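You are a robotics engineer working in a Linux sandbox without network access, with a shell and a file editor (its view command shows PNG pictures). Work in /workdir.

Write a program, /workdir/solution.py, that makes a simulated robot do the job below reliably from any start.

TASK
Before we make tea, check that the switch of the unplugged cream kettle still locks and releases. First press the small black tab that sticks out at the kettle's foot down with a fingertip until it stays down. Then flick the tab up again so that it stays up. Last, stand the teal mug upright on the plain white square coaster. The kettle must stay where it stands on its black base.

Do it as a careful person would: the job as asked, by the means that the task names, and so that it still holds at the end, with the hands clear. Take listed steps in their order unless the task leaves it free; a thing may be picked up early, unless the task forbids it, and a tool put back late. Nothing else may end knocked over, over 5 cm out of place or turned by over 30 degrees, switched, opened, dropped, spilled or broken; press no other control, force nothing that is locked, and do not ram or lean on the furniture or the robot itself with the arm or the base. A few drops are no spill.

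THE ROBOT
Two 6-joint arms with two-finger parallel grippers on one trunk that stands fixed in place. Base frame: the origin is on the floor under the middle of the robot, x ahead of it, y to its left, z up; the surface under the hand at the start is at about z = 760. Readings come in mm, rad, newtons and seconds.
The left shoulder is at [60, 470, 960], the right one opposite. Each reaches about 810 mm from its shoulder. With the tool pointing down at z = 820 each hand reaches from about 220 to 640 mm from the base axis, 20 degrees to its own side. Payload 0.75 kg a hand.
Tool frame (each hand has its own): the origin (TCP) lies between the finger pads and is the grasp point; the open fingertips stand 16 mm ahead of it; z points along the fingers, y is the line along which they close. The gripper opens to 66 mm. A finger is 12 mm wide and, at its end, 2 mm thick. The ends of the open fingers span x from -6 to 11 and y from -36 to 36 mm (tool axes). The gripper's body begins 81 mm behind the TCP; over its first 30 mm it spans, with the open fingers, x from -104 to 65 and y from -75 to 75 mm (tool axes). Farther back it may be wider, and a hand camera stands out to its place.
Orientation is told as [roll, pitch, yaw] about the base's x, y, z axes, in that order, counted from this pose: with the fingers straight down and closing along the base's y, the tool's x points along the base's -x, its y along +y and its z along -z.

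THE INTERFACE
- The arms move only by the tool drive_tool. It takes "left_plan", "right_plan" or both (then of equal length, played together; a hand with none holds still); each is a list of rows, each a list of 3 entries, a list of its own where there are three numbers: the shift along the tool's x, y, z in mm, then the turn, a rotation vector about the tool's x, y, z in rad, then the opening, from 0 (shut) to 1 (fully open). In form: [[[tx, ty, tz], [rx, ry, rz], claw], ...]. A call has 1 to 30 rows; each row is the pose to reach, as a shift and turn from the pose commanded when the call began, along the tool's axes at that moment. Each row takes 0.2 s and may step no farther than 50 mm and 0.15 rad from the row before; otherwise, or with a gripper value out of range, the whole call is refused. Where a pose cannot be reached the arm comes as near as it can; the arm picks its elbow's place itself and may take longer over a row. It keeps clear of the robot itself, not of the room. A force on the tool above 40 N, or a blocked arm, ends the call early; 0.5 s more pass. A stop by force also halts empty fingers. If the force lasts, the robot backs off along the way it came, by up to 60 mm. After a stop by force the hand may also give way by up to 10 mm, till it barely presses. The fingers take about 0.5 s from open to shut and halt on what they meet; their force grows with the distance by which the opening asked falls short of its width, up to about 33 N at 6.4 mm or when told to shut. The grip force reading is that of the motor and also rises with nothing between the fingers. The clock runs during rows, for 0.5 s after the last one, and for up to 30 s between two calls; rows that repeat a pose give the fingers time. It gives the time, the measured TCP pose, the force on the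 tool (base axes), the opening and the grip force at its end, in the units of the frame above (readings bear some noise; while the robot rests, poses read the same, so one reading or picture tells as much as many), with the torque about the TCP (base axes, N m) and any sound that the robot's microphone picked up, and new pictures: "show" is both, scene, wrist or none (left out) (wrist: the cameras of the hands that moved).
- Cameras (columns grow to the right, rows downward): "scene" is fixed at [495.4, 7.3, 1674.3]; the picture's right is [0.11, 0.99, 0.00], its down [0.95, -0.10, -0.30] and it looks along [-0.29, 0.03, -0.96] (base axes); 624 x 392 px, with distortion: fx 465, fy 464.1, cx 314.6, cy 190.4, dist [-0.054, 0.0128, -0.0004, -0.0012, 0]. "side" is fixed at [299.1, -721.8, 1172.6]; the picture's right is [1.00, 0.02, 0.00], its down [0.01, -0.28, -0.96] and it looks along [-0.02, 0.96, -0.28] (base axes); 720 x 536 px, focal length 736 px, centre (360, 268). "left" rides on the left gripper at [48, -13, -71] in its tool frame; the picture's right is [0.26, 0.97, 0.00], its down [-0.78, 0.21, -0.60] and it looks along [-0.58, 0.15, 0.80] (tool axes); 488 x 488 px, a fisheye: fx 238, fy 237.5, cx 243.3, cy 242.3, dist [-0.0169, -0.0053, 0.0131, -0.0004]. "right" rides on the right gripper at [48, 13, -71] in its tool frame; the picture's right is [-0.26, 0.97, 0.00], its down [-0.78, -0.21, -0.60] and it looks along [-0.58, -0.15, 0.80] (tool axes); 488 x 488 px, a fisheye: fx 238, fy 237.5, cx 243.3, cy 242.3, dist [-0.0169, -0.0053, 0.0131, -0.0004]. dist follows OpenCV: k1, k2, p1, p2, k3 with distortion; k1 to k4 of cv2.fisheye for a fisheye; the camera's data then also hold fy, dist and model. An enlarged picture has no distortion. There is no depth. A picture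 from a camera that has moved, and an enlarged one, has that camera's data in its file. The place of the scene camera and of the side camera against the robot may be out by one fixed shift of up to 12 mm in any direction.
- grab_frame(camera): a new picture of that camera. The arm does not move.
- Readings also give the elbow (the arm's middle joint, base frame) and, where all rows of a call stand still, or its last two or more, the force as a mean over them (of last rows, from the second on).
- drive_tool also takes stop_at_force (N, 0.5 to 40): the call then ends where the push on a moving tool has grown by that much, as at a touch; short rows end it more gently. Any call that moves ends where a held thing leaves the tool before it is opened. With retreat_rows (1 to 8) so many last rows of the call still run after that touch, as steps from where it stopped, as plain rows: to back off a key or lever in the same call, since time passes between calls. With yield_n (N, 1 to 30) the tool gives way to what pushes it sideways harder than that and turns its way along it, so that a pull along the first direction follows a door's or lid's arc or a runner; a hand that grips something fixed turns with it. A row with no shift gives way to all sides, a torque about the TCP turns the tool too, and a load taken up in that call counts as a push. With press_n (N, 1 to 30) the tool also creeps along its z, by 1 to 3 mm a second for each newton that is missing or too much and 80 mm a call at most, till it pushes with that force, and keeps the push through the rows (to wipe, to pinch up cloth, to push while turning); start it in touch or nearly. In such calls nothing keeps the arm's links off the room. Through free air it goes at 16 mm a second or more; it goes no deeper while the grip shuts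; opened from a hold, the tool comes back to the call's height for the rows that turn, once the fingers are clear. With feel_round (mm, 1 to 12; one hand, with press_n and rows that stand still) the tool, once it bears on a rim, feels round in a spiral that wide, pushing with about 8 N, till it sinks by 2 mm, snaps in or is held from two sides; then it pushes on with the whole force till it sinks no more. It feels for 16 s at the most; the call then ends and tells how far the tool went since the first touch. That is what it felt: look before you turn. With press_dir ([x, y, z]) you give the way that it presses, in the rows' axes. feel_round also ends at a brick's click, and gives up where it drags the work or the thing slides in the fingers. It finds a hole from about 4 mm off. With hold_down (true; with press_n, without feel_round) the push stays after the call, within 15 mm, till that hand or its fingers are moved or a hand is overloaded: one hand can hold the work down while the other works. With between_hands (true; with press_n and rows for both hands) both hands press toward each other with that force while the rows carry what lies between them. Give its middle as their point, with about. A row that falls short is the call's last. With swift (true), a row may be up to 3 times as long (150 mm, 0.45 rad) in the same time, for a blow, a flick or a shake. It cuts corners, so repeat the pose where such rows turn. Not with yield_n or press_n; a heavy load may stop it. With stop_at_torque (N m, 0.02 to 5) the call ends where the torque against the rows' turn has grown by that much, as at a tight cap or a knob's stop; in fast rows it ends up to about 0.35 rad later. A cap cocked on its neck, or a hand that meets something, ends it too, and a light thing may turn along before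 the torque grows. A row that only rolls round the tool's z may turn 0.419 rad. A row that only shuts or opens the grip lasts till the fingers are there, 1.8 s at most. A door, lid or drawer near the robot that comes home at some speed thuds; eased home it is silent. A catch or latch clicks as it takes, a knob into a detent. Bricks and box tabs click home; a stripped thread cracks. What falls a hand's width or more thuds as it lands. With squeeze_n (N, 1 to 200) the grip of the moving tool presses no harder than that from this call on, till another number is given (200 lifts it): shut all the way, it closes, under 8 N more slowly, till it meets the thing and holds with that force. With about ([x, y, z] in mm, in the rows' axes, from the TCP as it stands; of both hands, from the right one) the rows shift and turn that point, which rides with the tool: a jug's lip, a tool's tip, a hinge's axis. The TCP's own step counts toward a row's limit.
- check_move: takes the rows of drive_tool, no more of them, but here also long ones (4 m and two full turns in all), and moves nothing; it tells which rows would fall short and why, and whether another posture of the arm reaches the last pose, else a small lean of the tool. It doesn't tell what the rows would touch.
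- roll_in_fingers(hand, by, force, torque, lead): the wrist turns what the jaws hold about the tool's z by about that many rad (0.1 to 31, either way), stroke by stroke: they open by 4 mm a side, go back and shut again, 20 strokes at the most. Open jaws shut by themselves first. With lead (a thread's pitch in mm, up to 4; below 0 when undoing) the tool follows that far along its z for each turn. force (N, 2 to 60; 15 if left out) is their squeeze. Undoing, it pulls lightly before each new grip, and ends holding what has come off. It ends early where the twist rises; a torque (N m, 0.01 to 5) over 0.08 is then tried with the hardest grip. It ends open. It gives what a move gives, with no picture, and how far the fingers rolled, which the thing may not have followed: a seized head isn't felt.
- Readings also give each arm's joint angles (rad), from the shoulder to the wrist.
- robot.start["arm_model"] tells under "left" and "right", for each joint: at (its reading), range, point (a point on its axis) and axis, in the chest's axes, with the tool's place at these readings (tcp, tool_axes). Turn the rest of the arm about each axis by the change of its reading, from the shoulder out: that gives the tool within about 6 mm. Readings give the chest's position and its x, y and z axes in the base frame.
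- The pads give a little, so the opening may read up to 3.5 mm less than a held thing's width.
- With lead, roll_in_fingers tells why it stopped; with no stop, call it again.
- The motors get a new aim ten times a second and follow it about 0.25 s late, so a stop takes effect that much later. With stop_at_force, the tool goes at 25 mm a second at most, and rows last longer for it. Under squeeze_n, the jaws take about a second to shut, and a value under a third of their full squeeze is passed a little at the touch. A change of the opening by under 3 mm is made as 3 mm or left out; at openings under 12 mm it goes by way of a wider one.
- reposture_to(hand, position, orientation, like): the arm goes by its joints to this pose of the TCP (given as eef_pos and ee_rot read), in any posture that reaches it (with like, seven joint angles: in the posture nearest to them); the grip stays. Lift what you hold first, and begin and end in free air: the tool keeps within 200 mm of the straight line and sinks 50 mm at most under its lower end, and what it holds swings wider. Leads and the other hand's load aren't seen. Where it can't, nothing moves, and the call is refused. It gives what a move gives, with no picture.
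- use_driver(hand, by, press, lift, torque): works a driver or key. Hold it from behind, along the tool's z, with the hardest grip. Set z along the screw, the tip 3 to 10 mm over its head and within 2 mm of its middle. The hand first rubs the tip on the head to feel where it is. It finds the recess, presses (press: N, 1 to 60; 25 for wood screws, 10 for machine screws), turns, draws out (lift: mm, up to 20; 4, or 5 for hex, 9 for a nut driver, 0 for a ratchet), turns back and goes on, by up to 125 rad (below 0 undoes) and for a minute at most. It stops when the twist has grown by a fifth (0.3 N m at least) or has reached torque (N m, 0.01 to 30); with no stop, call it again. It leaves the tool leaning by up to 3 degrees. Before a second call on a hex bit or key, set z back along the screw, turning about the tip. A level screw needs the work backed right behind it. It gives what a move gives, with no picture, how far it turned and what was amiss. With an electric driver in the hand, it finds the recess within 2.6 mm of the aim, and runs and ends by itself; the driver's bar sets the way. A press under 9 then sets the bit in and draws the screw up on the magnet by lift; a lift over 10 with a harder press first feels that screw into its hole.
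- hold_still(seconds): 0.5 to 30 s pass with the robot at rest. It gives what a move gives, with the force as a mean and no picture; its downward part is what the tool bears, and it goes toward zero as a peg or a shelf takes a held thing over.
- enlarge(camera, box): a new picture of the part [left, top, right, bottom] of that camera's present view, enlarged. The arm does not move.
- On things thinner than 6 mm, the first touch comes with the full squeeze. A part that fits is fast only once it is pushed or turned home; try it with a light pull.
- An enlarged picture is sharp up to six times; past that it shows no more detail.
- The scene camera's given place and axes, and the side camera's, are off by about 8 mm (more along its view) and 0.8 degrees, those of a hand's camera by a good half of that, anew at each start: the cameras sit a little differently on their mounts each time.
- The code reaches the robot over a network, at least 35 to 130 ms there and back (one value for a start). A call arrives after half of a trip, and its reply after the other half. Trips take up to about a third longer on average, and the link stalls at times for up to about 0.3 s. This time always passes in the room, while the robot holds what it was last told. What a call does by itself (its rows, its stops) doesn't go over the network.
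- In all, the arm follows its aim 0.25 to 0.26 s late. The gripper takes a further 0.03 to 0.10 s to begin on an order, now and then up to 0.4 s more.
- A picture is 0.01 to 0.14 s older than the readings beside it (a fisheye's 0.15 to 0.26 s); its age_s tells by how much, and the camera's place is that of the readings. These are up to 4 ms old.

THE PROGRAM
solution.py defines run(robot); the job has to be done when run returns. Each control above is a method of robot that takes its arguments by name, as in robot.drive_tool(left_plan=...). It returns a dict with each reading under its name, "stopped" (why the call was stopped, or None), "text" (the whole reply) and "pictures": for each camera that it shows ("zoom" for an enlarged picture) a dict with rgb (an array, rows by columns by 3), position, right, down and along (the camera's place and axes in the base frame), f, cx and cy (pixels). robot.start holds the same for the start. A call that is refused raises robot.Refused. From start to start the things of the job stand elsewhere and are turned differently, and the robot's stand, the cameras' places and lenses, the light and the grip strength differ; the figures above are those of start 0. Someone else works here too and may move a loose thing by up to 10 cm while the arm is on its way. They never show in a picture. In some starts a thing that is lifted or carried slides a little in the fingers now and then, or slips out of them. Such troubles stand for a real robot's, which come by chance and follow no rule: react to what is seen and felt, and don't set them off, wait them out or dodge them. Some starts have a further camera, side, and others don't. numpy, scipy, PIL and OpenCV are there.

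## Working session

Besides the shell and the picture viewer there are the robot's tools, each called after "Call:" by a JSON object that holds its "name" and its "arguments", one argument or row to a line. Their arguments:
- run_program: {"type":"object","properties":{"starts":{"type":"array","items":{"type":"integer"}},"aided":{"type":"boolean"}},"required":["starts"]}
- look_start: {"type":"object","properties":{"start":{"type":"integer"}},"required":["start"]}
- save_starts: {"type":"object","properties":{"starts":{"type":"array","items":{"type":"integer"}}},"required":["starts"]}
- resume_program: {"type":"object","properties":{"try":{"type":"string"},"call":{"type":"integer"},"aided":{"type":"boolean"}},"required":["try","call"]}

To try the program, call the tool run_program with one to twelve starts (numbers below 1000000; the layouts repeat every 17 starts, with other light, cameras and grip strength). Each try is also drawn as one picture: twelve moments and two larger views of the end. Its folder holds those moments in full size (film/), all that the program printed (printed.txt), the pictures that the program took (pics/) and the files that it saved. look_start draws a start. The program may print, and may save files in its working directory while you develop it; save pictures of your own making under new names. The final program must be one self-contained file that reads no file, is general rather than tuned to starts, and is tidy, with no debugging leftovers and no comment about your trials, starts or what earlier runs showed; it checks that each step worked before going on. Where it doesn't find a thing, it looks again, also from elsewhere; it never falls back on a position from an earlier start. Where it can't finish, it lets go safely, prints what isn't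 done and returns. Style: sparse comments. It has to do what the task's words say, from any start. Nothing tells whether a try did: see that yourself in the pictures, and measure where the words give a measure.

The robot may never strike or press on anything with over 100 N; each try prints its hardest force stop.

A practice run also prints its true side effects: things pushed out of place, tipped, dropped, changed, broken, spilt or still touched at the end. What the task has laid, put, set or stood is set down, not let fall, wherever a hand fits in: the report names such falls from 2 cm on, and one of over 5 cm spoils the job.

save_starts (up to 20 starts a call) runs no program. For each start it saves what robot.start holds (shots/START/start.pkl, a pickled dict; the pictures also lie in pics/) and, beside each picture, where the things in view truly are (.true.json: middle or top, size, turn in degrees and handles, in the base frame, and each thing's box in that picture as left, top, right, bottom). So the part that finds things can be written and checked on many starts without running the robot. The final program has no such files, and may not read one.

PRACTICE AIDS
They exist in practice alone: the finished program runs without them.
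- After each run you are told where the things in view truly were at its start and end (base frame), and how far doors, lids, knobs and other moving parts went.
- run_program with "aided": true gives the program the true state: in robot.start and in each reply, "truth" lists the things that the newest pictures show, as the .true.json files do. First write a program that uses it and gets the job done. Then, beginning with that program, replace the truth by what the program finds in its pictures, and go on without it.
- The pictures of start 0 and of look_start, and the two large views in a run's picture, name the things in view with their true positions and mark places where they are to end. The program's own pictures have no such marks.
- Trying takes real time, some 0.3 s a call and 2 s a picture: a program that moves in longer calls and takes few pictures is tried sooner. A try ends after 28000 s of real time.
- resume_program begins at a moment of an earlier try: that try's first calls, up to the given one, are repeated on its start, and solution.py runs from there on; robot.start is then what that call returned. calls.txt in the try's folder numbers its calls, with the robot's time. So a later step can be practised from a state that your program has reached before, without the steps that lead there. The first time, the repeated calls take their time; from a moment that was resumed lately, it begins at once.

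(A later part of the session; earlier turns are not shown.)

View /workdir/pics/a.png

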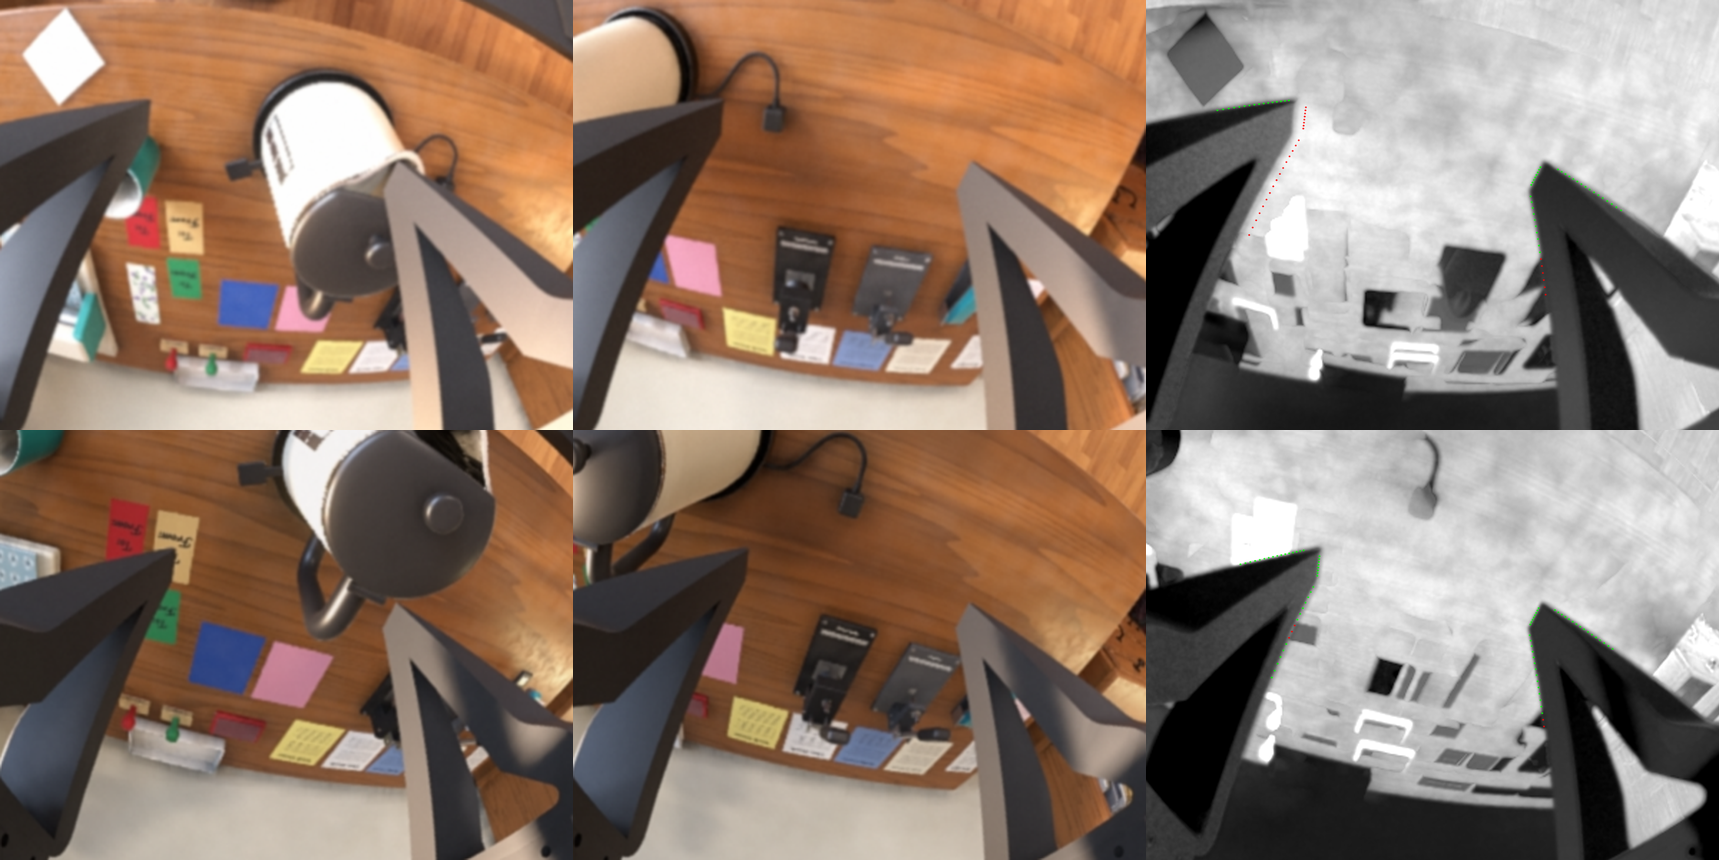

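```bash
cd /workdir; ls; ls src dev runs; wc -l src/*; cat src/a_head.py src/b_view.py
```

```text
__pycache__
dev
pics
runs
shots
solution.py
src
start0
summ.py
dev:
build.sh
cam.py
fing.py
fr.py
fr2.py
fr3.py
fr4.py
fr5.py
hb.py
kin.py
kshape.py
kshape2.py
mont.py
mshape.py
ov.py
plan.py
replay.py
srch.py
tfind.py
trace.py
util.py
x1.py
x2.py
x3.py
x4.py
x5.py
xlib.py

runs:
002_start0
003_start0
004_start0
005_start0
005_start2
005_start4
006_start0
006_start2
007_start0
007_start2
007_start5
008_start0
008_start13

src:
a_head.py
b_view.py
c_arm.py
d_kettle.py
e_find.py
   50 src/a_head.py
  164 src/b_view.py
  173 src/c_arm.py
  155 src/d_kettle.py
  176 src/e_find.py
  718 total
"""Work the kettle's switch down and up with a fingertip, then stand the mug on the coaster.

The fixed cameras give rough places. The hands' readings are several degrees off, so all
close work is steered by fitting outlines of the things to the hand's own picture.
"""
import copy
import itertools

import cv2
import numpy as np
from scipy.spatial.transform import Rotation

rad = np.radians
X, Y, Z = np.eye(3)
TABLE = 760.0


class Trouble(Exception):
    pass


class Stopped(Trouble):
    pass


def unit(v):
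    return v / (np.linalg.norm(v, axis=-1, keepdims=True) + 1e-12)


def turn(rotvec):
    return cv2.Rodrigues(np.asarray(rotvec, float))[0]


def rotvec(R):
    return Rotation.from_matrix(R).as_rotvec()


def heading(angle):
    angle = np.asarray(angle, float)
    return np.stack([np.cos(angle), np.sin(angle), 0 * angle], -1)


def wrap(angle):
    return (angle + np.pi) % (2 * np.pi) - np.pi


def flat(v):
    return np.hypot(v[..., 0], v[..., 1])


# ---------------------------------------------------------------- pictures and outline fitting

# Kinds of edge: which of the planes (warm, blue, teal, brown) may rise across them.
GREY, WHITE, TEAL, BROWN, PALE = range(5)
RISES = np.array([[1, 0, 0, 1], [0, 1, 0, 0], [0, 0, 1, 0], [0, 0, 0, 1], [0, 1, 0, 1]], np.float32)


class View:
    """A picture, its lens and a camera pose that can be corrected."""

    def __init__(self, pic):
        self.p = np.array(pic["position"], float)
        u, _, v = np.linalg.svd(np.array([pic["right"], pic["down"], pic["along"]], float).T)
        self.R = u @ v
        self.f = np.array([pic["f"], pic.get("fy", pic["f"])])
        self.c = np.array([pic["cx"], pic["cy"]])
        self.model = pic.get("model")
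        self.k = np.array(pic.get("dist", np.zeros(5)), float)
        self.rgb = cv2.GaussianBlur(np.asarray(pic["rgb"])[..., :3].astype(np.float32), (0, 0), 0.7)
        r, g, b = np.moveaxis(self.rgb, -1, 0)
        teal = (g + b - 2 * r) / (r + g + b + 60)
        self.planes = np.dstack([np.sqrt(np.clip(2 * r - b, 0, 300) + 10) / 12, np.sqrt(b + 10) / 9, teal, -teal])
        self.clear = np.ones(r.shape, np.uint8)
        if self.model == "fisheye":
            lit = cv2.morphologyEx(np.uint8(self.rgb.max(2) > 12), cv2.MORPH_CLOSE, np.ones((5, 5)))
            self.clear[:] = 0
            cv2.fillConvexPoly(self.clear, cv2.convexHull(cv2.findNonZero(lit)), 1)
            self.clear = cv2.erode(self.clear, np.ones((13, 13)))

    def moved(self, spin, shift, about):
        other = copy.copy(self)
        R = turn(spin)
        other.p, other.R = about + R @ (self.p - about) + shift, R @ self.R
        return other

    def project(self, points):
        q = (points - self.p) @ self.R
        k = self.k
        if self.model == "fisheye":
            r = flat(q) + 1e-9
            t = np.minimum(np.arctan2(r, q[..., 2]), 1.5)
            s = t * t
            xy = q[..., :2] * (t * (1 + s * (k[0] + s * (k[1] + s * (k[2] + s * k[3])))) / r)[..., None]
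        else:
            xy = np.clip(q[..., :2] / np.maximum(q[..., 2:], 1e-3), -3, 3)
            x, y = xy[..., 0], xy[..., 1]
            s = x * x + y * y
            g = 1 + s * (k[0] + s * (k[1] + s * k[4]))
            xy = np.stack([x * g + 2 * k[2] * x * y + k[3] * (s + 2 * x * x),
                           y * g + 2 * k[3] * x * y + k[2] * (s + 2 * y * y)], -1)
        return xy * self.f + self.c

    def on_level(self, uv, z):
        """The points at height z that show at these pixels."""
        seen = (np.asarray(uv, float) - self.c) / self.f
        xy = seen.copy()
        for _ in range(12):
            size = flat(xy)[..., None] + 1e-9
            if self.model == "fisheye":
                ray = np.concatenate([xy * np.sin(size) / size, np.cos(size)], -1) @ self.R.T
            else:
                ray = np.concatenate([xy, np.ones_like(size)], -1) @ self.R.T
            xy += seen - (self.project(self.p + ray) - self.c) / self.f
        return self.p + ray * (z - self.p[2]) / np.minimum(ray[..., 2:], -1e-3)

    def sees(self, uv):
        return sample(self.clear, uv, cv2.INTER_NEAREST) > 0

    def hide(self, points, margin=4):
        hull = cv2.convexHull(np.int32(self.project(points)))
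        cv2.fillConvexPoly(self.clear, hull, 0)
        cv2.polylines(self.clear, [hull], True, 0, 2 * margin)


def sample(image, uv, how=cv2.INTER_LINEAR):
    at = np.float32(uv).reshape(-1, 2)
    count = len(at)
    at = np.vstack([at, np.zeros((-count % 512 or 512, 2), np.float32)]).reshape(-1, 512, 2)
    got = cv2.remap(image, at, None, how, borderMode=cv2.BORDER_CONSTANT)
    return got.reshape((-1,) + image.shape[2:])[:count].reshape(uv.shape[:-1] + image.shape[2:])


class Outline:
    """Edge points, each with a tangent and the side toward which its kind of edge rises."""

    def __init__(self):
        self.parts = []

    def add(self, name, kind, points, tangent, high, used=True):
        n = len(points)
        self.parts.append((points, np.broadcast_to(tangent, (n, 3)), np.broadcast_to(high, (n, 3)),
                           np.broadcast_to(used, n), np.full(n, kind), np.full(n, name)))

    def line(self, name, kind, a, b, high, count, used=True):
        s = (np.arange(count)[:, None] + 0.5) / count
        self.add(name, kind, a + s * (b - a), unit(b - a), high, used)

    def done(self):
        self.points, self.tangent, self.high, self.used, self.kind, self.name = (
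            np.concatenate(column) for column in zip(*self.parts))
        return self

    def in_picture(self, view):
        uv = view.project(self.points)
        along = unit(view.project(self.points + 0.1 * self.tangent) - uv)
        normal = along[:, ::-1] * [1, -1]
        side = np.sum(normal * (view.project(self.points + 0.1 * self.high) - uv), 1)
        return uv, normal * np.where(side < 0, -1, 1)[:, None]


def find_edges(view, uv, normal, kind, reach):
    """Offset and strength of the best rising edge along each normal."""
    steps = np.arange(-reach - 1.5, reach + 1.6, 0.5)
    at = uv[:, None] + steps[:, None] * normal[:, None]
    rows = np.arange(len(uv))
    profile = sample(view.planes, at) * RISES[kind][:, None]
    clear = view.sees(at)
    rise = (profile[:, 4:] - profile[:, :-4]).max(2) * (clear[:, 4:] & clear[:, :-4])
    steps = steps[3:-3]
    peak = (rise[:, 1:-1] >= rise[:, :-2]) & (rise[:, 1:-1] >= rise[:, 2:])
    best = np.argmax(peak * rise[:, 1:-1] * np.exp(-0.5 * (steps / reach) ** 2), 1)
    a, b, c = (rise[rows, best + i] for i in range(3))
    offset = steps[best] + np.clip(0.25 * (c - a) / np.maximum(2 * b - a - c, 1e-6), -0.25, 0.25)
    return offset, b * peak[rows, best]


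class Fit:
    """Pulls an outline onto a picture's edges; model(x, full) gives the view and the outline."""

    def __init__(self, model, x, sigma, reaches=(10, 7, 5, 4, 3, 2), prior=None):
        x, sigma = np.array(x, float), np.array(sigma, float)
        prior = x.copy() if prior is None else np.array(prior, float)
        free = np.flatnonzero(sigma)
        for reach in reaches:
            view, outline = model(x, True)
            uv, normal = outline.in_picture(view)
            used = outline.used & view.sees(uv)
            offset, rise = find_edges(view, uv, normal, outline.kind, reach)
            trust = used * np.clip((rise - 0.03) / 0.08, 0, 1)
            J = np.empty((len(uv), len(free)))
            for column, i in enumerate(free):
                near = x.copy()
                near[i] += 1e-3 * sigma[i]
                v, o = model(near, False)
                J[:, column] = 1e3 * np.sum((v.project(o.points) - uv) * normal, 1)
            step = np.zeros(len(free))
            pull = (prior - x)[free] / sigma[free]
            for spread in np.maximum(0.6, reach * np.array([0.6, 0.4, 0.25, 0.25])):
                w = trust / (1 + ((offset - J @ step) / spread) ** 2) ** 2 / max(1.0, spread ** 2)
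                H = J.T @ (J * w[:, None]) + np.eye(len(free))
                step = np.linalg.solve(H, J.T @ (w * offset) + pull)
            x[free] += step * sigma[free]
        self.x, self.name, self.used = x, outline.name, used
        self.hit = trust * (np.abs(offset - J @ step) < 1.2)
        self.view, self.outline = model(x, True)

    def count(self, *names):
        return int(np.sum(self.used & np.isin(self.name, names or self.name)))

    def support(self, *names):
        """The share of the named parts' visible points that lie on an edge."""
        return self.hit[np.isin(self.name, names or self.name)].sum() / max(self.count(*names), 6)
```

```bash
cd /workdir; cat src/c_arm.py
```

```text
# ---------------------------------------------------------------- arms

UPPER_ARM, FOREARM, HAND = 305.85, 300.0, 199.8
JOINT_LOW = np.array([-3.0, -3.1, 0.3, -3.0, 0.15, -3.0])
JOINT_HIGH = np.array([3.0, -0.19, 2.85, 3.0, 2.16, 3.0])
LEAST_STEP = np.array([0.8, 0.8, 1.8, 4.0, 3.0, 8.0]) * 1e-3
TOOL_DOWN = np.diag([-1.0, 1.0, -1.0])
FLANGE = np.array([[0, 0, 1.0], [0, 1, 0], [-1, 0, 0]])
FULL_OPENING = 66.0


def tool_frame(toward, tilt, roll=0.0):
    """Fingers leaning from straight down toward a heading, then rolled about their own line."""
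    return turn(toward * Z) @ turn(-tilt * Y) @ TOOL_DOWN @ turn(roll * Z)


def trailing(q, ways):
    """How far (rad) the joints trail their commands after moving these ways; the shoulder's share grows with reach."""
    lag = ways * np.array([2.4, 0, 6.0, 2.0, 3.5, 2.5])
    lag[1] = (ways[1] - 1) * (2.3 + 0.035 * (UPPER_ARM * np.cos(q[1]) + FOREARM * np.cos(q[1] + q[2])))
    return lag / 1000


def finger_outline(width):
    outline = Outline()
    for side in (-1, 1):
        front, back = (np.array([x, side * (width / 2 - 0.85), 15]) for x in (8.6, -0.4))
        outline.line("tip", BROWN, front - X, back + X, 0.3 * Z - side * Y, 8)
        way = np.array([-0.38, side * 0.1, -1])
        outline.line("inner", BROWN, back + 1.5 * way, back + 30 * way, -side * Y, 16)
        corner, way = front + side * 3.2 * Y, np.array([0.21, side * 0.39, -1])
        outline.line("outer", BROWN, corner + 1.5 * way, corner + 24 * way, X + 0.5 * Z + 0.3 * side * Y, 16)
    return outline.done()


def finger_hull(side, width):
    slices = ((15, (-0.5, 8.6), (-1, 2.4)), (-15, (-12, 15), (-1, 14)), (-50, (-27, 26), (-1, 30)))
    return np.array([[x, side * (width / 2 + y), z] for z, xs, ys in slices for x in xs for y in ys])


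class Arm:
    """One arm. Poses given to it and taken from it are true ones: readings plus the error last seen."""

    def __init__(self, robot, hand):
        self.robot, self.hand = robot, hand
        self.side = 1 if hand == "left" else -1
        self.shoulder = np.array(robot.start["arm_model"][hand]["point"][1]) + robot.start["chest position"]
        self.spin, self.shift = np.eye(3), np.zeros(3)
        self.read(robot.start)
        self.aim, self.ways = self.q.copy(), np.zeros(6)
        self.opening = FULL_OPENING
        first = View(robot.start["pictures"][hand])
        self.lens = self.read_R.T @ (first.p - self.read_p), self.read_R.T @ first.R

    def read(self, reply):
        self.reply = reply
        self.read_p = np.array(reply[self.hand + "_eef_pos"], float)
        self.read_R = Rotation.from_euler("xyz", reply[self.hand + "_ee_rot"]).as_matrix() @ TOOL_DOWN
        self.width = reply[self.hand + "_gripper_width"]
        self.q = self.joints(self.read_p, self.read_R)

    @property
    def p(self):
        return self.read_p + self.shift

    @property
    def R(self):
        return self.spin @ self.read_R

    def joints(self, p, R):
        d = p - HAND * R[:, 2] - self.shoulder
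        span = min(np.linalg.norm(d), UPPER_ARM + FOREARM - 1e-3)
        waist = np.arctan2(d[1], d[0])
        lift = -np.arctan2(d[2], flat(d)) - np.arccos(
            (UPPER_ARM ** 2 + span ** 2 - FOREARM ** 2) / (2 * UPPER_ARM * span))
        elbow = np.arccos((span ** 2 - UPPER_ARM ** 2 - FOREARM ** 2) / (2 * UPPER_ARM * FOREARM))
        M = (turn(waist * Z) @ turn((lift + elbow) * Y)).T @ R @ FLANGE.T
        return np.array([waist, lift, elbow, np.arctan2(M[1, 0], -M[2, 0]),
                         np.arccos(np.clip(M[0, 0], -1, 1)), np.arctan2(M[0, 1], M[0, 2])])

    def pose_at(self, q):
        upper = turn(q[0] * Z) @ turn(q[1] * Y)
        fore = upper @ turn(q[2] * Y)
        R = fore @ turn(q[3] * X) @ turn(q[4] * Y) @ turn(q[5] * X) @ FLANGE
        return self.shoulder + UPPER_ARM * upper[:, 0] + FOREARM * fore[:, 0] + HAND * R[:, 2], R

    def placed(self, p, R):
        """A stand-in for this arm at another pose, to plan with."""
        other = copy.copy(self)
        other.read_p, other.read_R = p - self.shift, self.spin.T @ R
        other.q = self.joints(other.read_p, other.read_R)
        return other

    def route(self, points, R, speed):
        corners = [self.read_p] + [p - self.shift for p in points]
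        R = self.spin.T @ R
        marks = np.cumsum([0] + [np.linalg.norm(b - a) + 1e-6 for a, b in zip(corners, corners[1:])])
        change, twist = self.joints(corners[-1], R) - self.q, rotvec(self.read_R.T @ R)
        count = int(np.ceil(max(marks[-1] / (0.2 * speed), np.abs(change).max() / 0.1)))
        for share in np.union1d(np.arange(1, count + 1) / count, marks[1:-1] / marks[-1]):
            p = np.array([np.interp(share * marks[-1], marks, axis) for axis in np.transpose(corners)])
            if np.linalg.norm(twist) > 0.3 or abs(change[5]) > 2:
                yield self.joints(p, self.pose_at(self.q + share * change)[1])
            else:
                yield self.joints(p, self.read_R @ turn(share * twist))

    def go(self, *points, R=None, speed=150.0, **options):
        """Moves the TCP along straight lines through the points, ending in the orientation R."""
        aims, q, ways = [], self.q, self.ways
        bias = self.aim - q - trailing(q, ways)
        for there in self.route(points, self.R if R is None else R, speed):
            if np.any(there < np.minimum(JOINT_LOW, self.q) - 0.04) or np.any(there > np.maximum(JOINT_HIGH, self.q) + 0.04):
                raise Trouble(f"the {self.hand} arm does not reach {np.round(points[-1])}")
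            moving = np.abs(there - q) > LEAST_STEP
            ways, q = np.where(moving, np.sign(there - q), ways), np.where(moving, there, q)
            aims.append(q + bias + trailing(q, ways))
        self.ways = ways
        self.play(aims, **options)

    def play(self, aims, **options):
        path = [self.aim]
        for aim in aims:
            (p0, R0), (p1, R1), last = self.pose_at(path[-1]), self.pose_at(aim), path[-1]
            count = 1 + int(max(np.linalg.norm(p1 - p0) / 45, np.linalg.norm(rotvec(R0.T @ R1)) / 0.13))
            path += [last + (aim - last) * (i + 1) / count for i in range(count)]
        path = path[1:] + path[-1:]
        for first in range(0, len(path), 30):
            p0, R0 = self.pose_at(self.aim)
            poses = [self.pose_at(aim) for aim in path[first:first + 30]]
            rows = [[(R0.T @ (p - p0)).tolist(), rotvec(R0.T @ R).tolist(), self.opening / FULL_OPENING]
                    for p, R in poses]
            self.read(self.robot.drive_tool(**{self.hand + "_plan": rows}, **options))
            self.aim = path[first:first + 30][-1]
            if self.reply["stopped"] or "out of reach" in self.reply["text"]:
                self.aim, self.ways = self.q.copy(), np.zeros(6)
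                raise Stopped(f"the {self.hand} arm was stopped: {self.reply['stopped'] or 'out of reach'}")

    def settle(self, p, R=None, within=1.5, **options):
        R = self.R if R is None else R
        for _ in range(4):
            if np.linalg.norm(p - self.p) < within and np.linalg.norm(rotvec(self.R.T @ R)) < 0.025:
                break
            self.go(p, R=R, **options)

    def grip(self, opening, **options):
        self.opening = opening
        self.play([self.aim] * 3, **options)

    def look(self):
        view = View(self.robot.grab_frame(camera=self.hand)["pictures"][self.hand])
        view.p, view.R = self.p + self.R @ self.lens[0], self.R @ self.lens[1]
        for side in (-1, 1):
            view.hide(self.p + finger_hull(side, self.width) @ self.R.T)
        return view

    def correct(self, spin, shift):
        self.spin, self.shift = turn(spin) @ self.spin, self.shift + shift

    def calibrate(self, views):
        """Finds where the camera sits from the fingers' outline in pictures with differing backgrounds."""
        view = copy.copy(views[0])
        view.p, view.R = self.lens
        view.planes = np.max([v.planes for v in views], 0)
        view.clear = np.ones_like(view.clear)
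        outline = finger_outline(self.width)
        fits = [Fit(lambda x, full: (view.moved(x[:3], x[3:], view.p), outline), [0, 0, 0, dx, dy, 0],
                    [0.006] * 3 + [3] * 3, prior=np.zeros(6)) for dx in (-4, 0, 4) for dy in (-4, 0, 4)]
        best = max(fits, key=Fit.support)
        if best.support() > 0.55:
            self.lens = best.view.p, best.view.R
        return best
```

```bash
cd /workdir; cat src/d_kettle.py
```

```text
# ---------------------------------------------------------------- the kettle

BASE_RADIUS, BASE_TOP, FOOT_RADIUS, FOOT, TAPER = 89.5, TABLE + 22.2, 79.3, TABLE + 32.7, 0.103
KETTLE_TOP = TABLE + 245
PIVOT_RADIUS, PIVOT = 72.5, TABLE + 38
PADDLE_MIDDLE, PADDLE_HALF = np.array([39.4, 0, -0.6]), np.array([14.05, 12.7, 2.95])
TAB_DOWN = rad(14)
GAUGE_TURN, HANDLE_TURN = rad(-41.4), rad(60)


def ring(centre, radius, z, count):
    angles = np.arange(count) * 2 * np.pi / count
    return centre * [1, 1, 0] + z * Z + radius * heading(angles), heading(angles), heading(angles + np.pi / 2)


def flanks(centre, radius, z, taper, eye):
    """The outward directions at which a round, upright body's outline lies."""
    d = eye - centre
    half = np.arccos(np.clip((radius - taper * (eye[2] - z)) / flat(d), -1, 1))
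    return heading(np.arctan2(d[1], d[0]) + np.array([-half, half]))


class Kettle:
    """centre: the body's axis at z = 0; yaw: the tab's heading; tilt: how far the tab is down."""

    def __init__(self, centre, yaw, tilt=0.0, base_offset=np.zeros(3)):
        self.centre, self.yaw, self.tilt, self.base_offset = centre * [1, 1, 0], yaw, tilt, base_offset

    @staticmethod
    def radius(z):
        return FOOT_RADIUS - TAPER * (z - FOOT)

    def wall(self, way, z):
        return self.centre + self.radius(z) * way + z * Z

    def on_tab(self, point, tilt):
        """A point given as (outward, across, up) from the tab's pivot."""
        return self.centre + PIVOT_RADIUS * heading(self.yaw) + PIVOT * Z + turn(self.yaw * Z) @ turn(tilt * Y) @ point

    def clearance(self, points):
        local = (points - self.centre) @ turn((self.yaw + HANDLE_TURN) * Z)
        z = local[:, 2]
        body = flat(local) - self.radius(z)
        handle = np.hypot(np.maximum(np.abs(local[:, 0] - 70) - 72, 0), local[:, 1]) - 14
        spout = np.maximum(flat(local + [65, 0, 0]) - 32, TABLE + 160 - z)
        return np.maximum(np.minimum(np.minimum(body, handle), spout), z - KETTLE_TOP).min()

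    def outline(self, eye, full):
        outline, base = Outline(), self.centre + self.base_offset
        points, out, along = ring(base, BASE_RADIUS, TABLE + 1.3, 72)
        outline.add("base", GREY, points, along, out - 0.5 * Z, np.sum((eye - points) * out, 1) > 0)
        points, out, along = ring(base, BASE_RADIUS, BASE_TOP, 72)
        outline.add("base", GREY, points, along, out, np.sum((eye - points) * out, 1) < 0)
        points, out, along = ring(self.centre, FOOT_RADIUS, FOOT, 72)
        outline.add("foot", WHITE, points, along, Z - 0.1 * out, np.sum(unit(eye - points) * (out + 0.08 * Z), 1) > 0.1)
        for out in flanks(self.centre, FOOT_RADIUS, FOOT, TAPER, eye):
            outline.line("body", WHITE, self.wall(out, FOOT + 5), self.wall(out, FOOT + 138), -out, 16)

        out, across = heading(self.yaw + GAUGE_TURN), 12.3 * heading(self.yaw + GAUGE_TURN + np.pi / 2)
        low, high = self.wall(out, FOOT + 17.8), self.wall(out, FOOT + 127.8)
        facing = unit(eye - low) @ out > 0.3
        for side, end in ((-1, low), (1, high)):
            outline.line("gauge", WHITE, low + side * across, high + side * across, side * across, 14, facing)
            outline.line("gauge", WHITE, end - 0.8 * across, end + 0.8 * across, side * Z, 5, facing)

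        axes, middle, rounding = turn(self.yaw * Z) @ turn(self.tilt * Y), self.on_tab(PADDLE_MIDDLE, self.tilt), 2.45
        core = PADDLE_HALF - rounding
        for i, j in ((0, 1), (1, 0)):
            for sides in itertools.product((-1, 1), repeat=2):
                sign = sides[0] * np.eye(3)[j] + sides[1] * Z
                sight = axes.T @ (eye - middle) - sign * core
                out = unit(np.cross(np.eye(3)[i], sight))
                out *= np.sign(out @ sign)
                at, half = middle + axes @ (sign * core + rounding * out), core[i] * axes[:, i]
                outline.line("tab", GREY, at - half, at + half, axes @ out, 10, (sight * sign)[j] * (sight * sign)[2] < 0)
        outline.done()

        if full:
            depths = np.r_[-np.arange(3, 200, 4.0), np.arange(3, 120, 3.0)]
            probes = outline.points[:, None] + depths[:, None] * unit(outline.points - eye)[:, None]
            z, is_tab = probes[..., 2], outline.name == "tab"
            solid = (z > TABLE) & ((z < BASE_TOP) & (flat(probes - base) < BASE_RADIUS - 0.5) | (z < TABLE + 215) & (
                flat(probes - self.centre) < np.minimum(self.radius(z), FOOT_RADIUS) - 0.8))
            paddle = np.all(np.abs((probes - middle) @ axes) < PADDLE_HALF + 1.5, -1) & ~is_tab[:, None]
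            outline.used &= ~(solid | paddle)[:, depths < 0].any(1) & ~(is_tab & solid[:, depths > 0].any(1))
        return outline


def grid(*spans, count=4):
    return np.array(list(itertools.product(*(np.linspace(a, b, count) for a, b in spans))))


HAND_POINTS = np.vstack([
    [[x, y, z] for x, z in ((-92, -82), (-104, -104), (-67, -126), (-55, -104), (-73, -93)) for y in (-22, 0, 22)],
    grid((-28, 28), (-75, 75), (-92, -72)), grid((38, 65), (-23, 23), (-88, -64), count=3),
    grid((-30, 30), (-30, 30), (-220, -100)), finger_hull(-1, FULL_OPENING), finger_hull(1, FULL_OPENING)])
# The lower fingertip, with the hand rolled so that its jaws open up and down.
FINGERTIP = np.array([4.0, FULL_OPENING / 2, 15.0])
TOUCH = np.array([44.0, 0, 0])


def margin(arm, kettle, joints, gap):
    """Room left to the joints' limits and to the kettle in these postures; 1 is ample."""
    joints = np.array(list(joints))
    slack = min(np.min(joints - JOINT_LOW), np.min(JOINT_HIGH - joints))
    points = np.vstack([p + arm.shift + HAND_POINTS @ (arm.spin @ R).T for p, R in map(arm.pose_at, joints)])
    return min(slack / 0.15, kettle.clearance(points) / gap)


def switch_stance(arms, kettle):
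    """The arm and the hand's orientation that reach the tab from its side with the most room."""
    top, low = kettle.on_tab(TOUCH, 0) + 15 * Z, kettle.on_tab(TOUCH, TAB_DOWN) - 20 * Z
    choices = []
    for arm, slant, tilt, roll in itertools.product(arms, range(100, 146, 5), (50, 55), (-90, -80, -70)):
        toward = kettle.yaw + rad(slant)
        R = tool_frame(toward, rad(tilt), rad(roll))
        room = margin(arm, kettle, (arm.placed(tip - R @ FINGERTIP, R).q for tip in (top, low, low - 25 * heading(toward))), 20)
        choices.append((min(room, 1.0) + 0.1 * room + 0.01 * tilt - 0.003 * roll + 0.1 * arm.side, arm, R))
    return max(choices, key=lambda choice: choice[0])[1:]


def viewpoint(arm, kettle, R):
    """A pose on the way to the tab that is safe before the hand's error is known."""
    hover, choices = kettle.on_tab(TOUCH + [12, 0, 50], 0) - R @ FINGERTIP, []
    for swing, back, up in itertools.product((0, -15, -30, -45), (30, 70), (140, 170, 200)):
        S = turn(rad(swing) * Z)
        p = hover + 30 * heading(kettle.yaw) - back * unit(R[:, 2] * [1, 1, 0]) + (up - 50) * Z
        p = kettle.centre + S @ (p - kettle.centre)
        room = min(margin(arm, kettle, arm.route(overhead(arm.p, p), S @ R, 200), 50),
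                   margin(arm, kettle, arm.placed(p, S @ R).route([hover], R, 200), 25))
        choices.append((min(room, 1.0) + 0.002 * swing - 0.001 * up, p, S @ R))
    return max(choices, key=lambda choice: choice[0])[1:]


def overhead(start, end):
    """A way between a parked hand and a lower place that keeps its height for most of the distance."""
    high, low = (start, end) if start[2] > end[2] else (end, start)
    return [high + 0.6 * (low - high) * [1, 1, 0], end]


def fit_kettle(view, about, kettle, sigma, starts, reaches):
    """Unknowns: the camera's spin and shift, the kettle's place and yaw, the tab's tilt, the base's offset."""
    def changed(x):
        return Kettle(kettle.centre + [x[6], x[7], 0], kettle.yaw + x[8], x[9], kettle.base_offset + [x[10], x[11], 0])

    def model(x, full):
        moved = view.moved(x[:3], x[3:6], about)
        return moved, changed(x).outline(moved.p, full)

    prior = np.zeros(12)
    prior[9] = kettle.tilt
    best = max((Fit(model, prior + start, sigma, reaches, prior) for start in starts), key=lambda fit: fit.hit.sum())
    return best, changed(best.x)
```

```bash
cd /workdir; cat src/e_find.py
```

```text
# ---------------------------------------------------------------- mug, coaster and the search for things

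MUG_RADIUS, MUG_HEIGHT, COASTER_HALF, COASTER_TOP = 39.0, 95.0, 47.5, TABLE + 4
MUG_HANDLE = np.array([(47, 76), (56, 73), (64, 67), (69, 58), (71, 48), (69, 38), (65, 29), (58, 21), (49, 15)], float)
KETTLE_HANDLE = np.array([(72, 195), (98, 195), (114, 187), (122, 170), (125, 130), (127, 85), (121, 66), (105, 57)], float)
CELL = 3.0
PLAN = np.stack(np.meshgrid(np.arange(90, 760, CELL), np.arange(-480, 560, CELL), 0.0, indexing="ij"), -1)[:, :, 0]


class Mug:
    """foot: the middle of its underside; yaw: the handle's heading."""

    def __init__(self, foot, yaw=0.0):
        self.foot, self.yaw = foot, yaw

    def handle(self, yaw):
        return self.foot + MUG_HANDLE[:, :1] * heading(yaw) + MUG_HANDLE[:, 1:] * Z

    def hull(self):
        return np.vstack([ring(self.foot, MUG_RADIUS, self.foot[2] + z, 16)[0] for z in (0, 30, MUG_HEIGHT)])

    def clearance(self, points):
        local = (points - self.foot) @ turn(self.yaw * Z)
        handle = np.hypot(np.maximum(np.abs(local[:, 0] - 35) - 35, 0), local[:, 1]) - 8
        return np.maximum(np.minimum(flat(local) - MUG_RADIUS, handle), local[:, 2] - MUG_HEIGHT).min()

    def outline(self, eye):
        outline, z = Outline(), self.foot[2]
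        points, out, along = ring(self.foot, 37.7, z + 93.1, 72)
        facing = np.sum(unit((eye - points) * [1, 1, 0]) * out, 1)
        outline.add("lip", PALE, points, along, Z - out, facing > 0.1)
        outline.add("rim", WHITE, ring(self.foot, 38.4, z + 94.6, 72)[0], along, -out, facing < -0.1)
        outline.add("foot", TEAL, ring(self.foot, 36.3, z + 1.4, 72)[0], along, Z - out, facing > 0.15)
        for out in flanks(self.foot, MUG_RADIUS, z, 0, eye):
            outline.line("wall", TEAL, self.foot + 37.3 * out + 12 * Z, self.foot + 39.3 * out + 88 * Z, -out, 16)
        return outline.done()

    def find_handle(self, view):
        body = copy.copy(view)
        body.clear = view.clear.copy()
        body.hide(self.hull(), 1)
        yaws = rad(np.arange(0, 360, 4))
        uv = view.project(np.array([self.handle(yaw) for yaw in yaws]))
        votes = np.sum(body.sees(uv) * np.clip(sample(view.planes, uv)[..., 2] / 0.1, -1, 1), 1)
        votes = sum(np.roll(votes, i) * (4 - abs(i)) for i in range(-3, 4)) / 16
        self.yaw = yaws[np.argmax(votes)]
        return votes.max()


class Coaster:
    def __init__(self, middle, yaw):
        self.middle, self.yaw = middle * [1, 1, 0] + COASTER_TOP * Z, yaw

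    def outline(self):
        outline = Outline()
        for quarter in range(4):
            out, along = heading(self.yaw + np.array([quarter, quarter + 1]) * np.pi / 2)
            middle = self.middle + COASTER_HALF * out - Z
            outline.line(f"side{quarter}", WHITE, middle - 44 * along, middle + 44 * along, -out, 20)
        return outline.done()


def colour_maps(view, z):
    """How colourless, white and teal the picture is at each cell of the level z."""
    uv = view.project(PLAN + z * Z)
    seen, rgb, teal = view.sees(uv), sample(view.rgb, uv), sample(view.planes, uv)[..., 2]
    plain = seen * np.clip(1.6 - np.abs(teal + 0.03) / 0.15, 0, 1)
    bright = np.clip(rgb.min(-1) / (np.median(view.rgb[..., 0][view.clear > 0]) + 20) * 2.5 - 1.2, 0, 1)
    return plain, plain * bright, seen * np.clip(teal / 0.05 - 0.8, 0, 1)


def around(cells, inner, outer):
    """The mean of the cells that lie between two distances from each cell."""
    steps = np.arange(-int(outer / CELL), int(outer / CELL) + 1) * CELL
    distance = np.hypot(steps[:, None], steps)
    kernel = np.float32((distance >= inner) & (distance <= outer))
    return cv2.filter2D(np.float32(cells), -1, kernel / kernel.sum(), borderType=cv2.BORDER_CONSTANT)


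def peaks(score, near, count):
    score = score * (flat(PLAN - near[0]) < near[1])
    for _ in range(count):
        if score.max() <= 0.02:
            return
        place = PLAN.reshape(-1, 3)[np.argmax(score)]
        score = score * (flat(PLAN - place) > 20)
        yield place


ANYWHERE = np.array([380.0, 0, 0]), 450


def wide_reaches(view, place):
    pixel = np.linalg.norm(view.p - place - TABLE * Z) / view.f[0]
    return [int(np.clip(mm / pixel, 2, 16)) for mm in (14, 10, 7, 5, 3, 2)]


def lean_sigma(view):
    """How far (rad, then mm in height) a camera's given pose may be off."""
    return [0.04, 0.04, 0, 0, 0, 6] if view.model == "fisheye" else [0.008, 0.008, 0, 0, 0, 6]


def find_mug(view, near=ANYWHERE):
    plain, _, teal = colour_maps(view, TABLE + MUG_HEIGHT)
    score = (around(plain, 0, 35) - 0.7 * around(plain, 42, 50)) * np.clip(around(teal, 36, 85) * 120, 0, 1)
    found = []
    for place in peaks(score, near, 6):
        foot = place + TABLE * Z

        def model(x, full):
            moved = view.moved(x[:3], x[3:6], foot + MUG_HEIGHT * Z)
            return moved, Mug(foot + [x[6], x[7], 0]).outline(moved.p)

        fit = Fit(model, np.zeros(8), lean_sigma(view) + [15, 15], wide_reaches(view, place))
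        mug = Mug(foot + [fit.x[6], fit.x[7], 0])
        mug.find_handle(fit.view)
        found.append((fit.support() * min(fit.count("lip", "rim") / 45, 1), mug, fit))
    return max(found, key=lambda each: each[0], default=(0, None, None))


def find_coaster(view, near=ANYWHERE):
    white = colour_maps(view, COASTER_TOP)[1]
    found = []
    for place in peaks(around(white, 0, 48) - 0.7 * around(white, 68, 80), near, 4):
        def model(x, full):
            return view.moved(x[:3], x[3:6], place + TABLE * Z), Coaster(place + [x[6], x[7], 0], x[8]).outline()

        fit = max((Fit(model, [0] * 8 + [yaw], lean_sigma(view) + [15, 15, 0.3], wide_reaches(view, place))
                   for yaw in rad([0, 22, 45, 67])), key=lambda fit: fit.hit.sum())
        coaster = Coaster(place + [fit.x[6], fit.x[7], 0], fit.x[8])
        sides = sorted(fit.support(f"side{quarter}") for quarter in range(4))
        face = fit.view.project(coaster.middle + grid((-38, 38), (-38, 38), (0, 0), count=6) @ turn(coaster.yaw * Z).T)
        shades = sample(view.rgb, face[view.sees(face)]).min(-1) if view.sees(face).any() else np.zeros(1)
        even = np.mean(np.abs(shades - np.median(shades)) < 0.3 * np.median(shades))
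        found.append((np.mean(sides[1:]) * (0.8 + 0.2 * sides[0]) * even, coaster, fit))
    return max(found, key=lambda each: each[0], default=(0, None, None))


def kettle_yaw(view, centre):
    """The heading at which the tab, the gauge and the handle lie best on edges."""
    votes, yaws = [], rad(np.arange(0, 360, 3))
    for yaw in yaws:
        outline = Kettle(centre, yaw).outline(view.p, True)
        used = outline.used & np.isin(outline.name, ("tab", "gauge"))
        line = centre + KETTLE_HANDLE[:, :1] * heading(yaw + HANDLE_TURN) + (TABLE + KETTLE_HANDLE[:, 1:]) * Z
        for (a, b), side in itertools.product(zip(line, line[1:]), (-1, 1)):
            out = side * unit(np.cross(b - a, a - view.p))
            outline.line("handle", GREY, a + 11 * out, b + 11 * out, out, 3)
        used = np.r_[used, outline.done().used[len(used):]]
        uv, normal = outline.in_picture(view)
        rise = find_edges(view, uv, normal, outline.kind, 2)[1]
        votes.append(np.sum((used & view.sees(uv)) * (np.clip(rise / 0.12, 0, 1) - 0.3)))
    return yaws[np.argmax(np.array(votes) + 0.5 * (np.roll(votes, 1) + np.roll(votes, -1)))]


def find_kettle(view, near=ANYWHERE):
    plain, white, _ = colour_maps(view, TABLE + 12)
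    score = (around(plain, 0, 86) - 0.8 * around(plain, 93, 104)) * around(colour_maps(view, TABLE + 212)[0], 0, 58)
    found = []
    for place in peaks(score * np.clip(around(white, 0, 110) * 20, 0, 1), near, 4):
        def model(x, full):
            moved = view.moved(x[:3], x[3:6], place + TABLE * Z)
            outline = Kettle(place + [x[6], x[7], 0], 0).outline(moved.p, full)
            outline.used &= np.isin(outline.name, ("base", "foot", "body"))
            return moved, outline

        fit = Fit(model, np.zeros(8), lean_sigma(view) + [15, 15], wide_reaches(view, place))
        found.append((fit.support() * min(fit.count() / 50, 1), place + [fit.x[6], fit.x[7], 0], fit))
    quality, centre, fit = max(found, key=lambda each: each[0], default=(0, None, None))
    if quality < 0.4:
        return 0, None, None
    kettle = Kettle(centre, kettle_yaw(fit.view, centre))
    fit, kettle = fit_kettle(fit.view, centre + TABLE * Z, kettle, [0.005, 0.005, 0, 0, 0, 3, 5, 5, 0.05, 0, 0, 0], [0], (3, 2, 2))
    return fit.support() * min(fit.count() / 50, 1), kettle, fit
```

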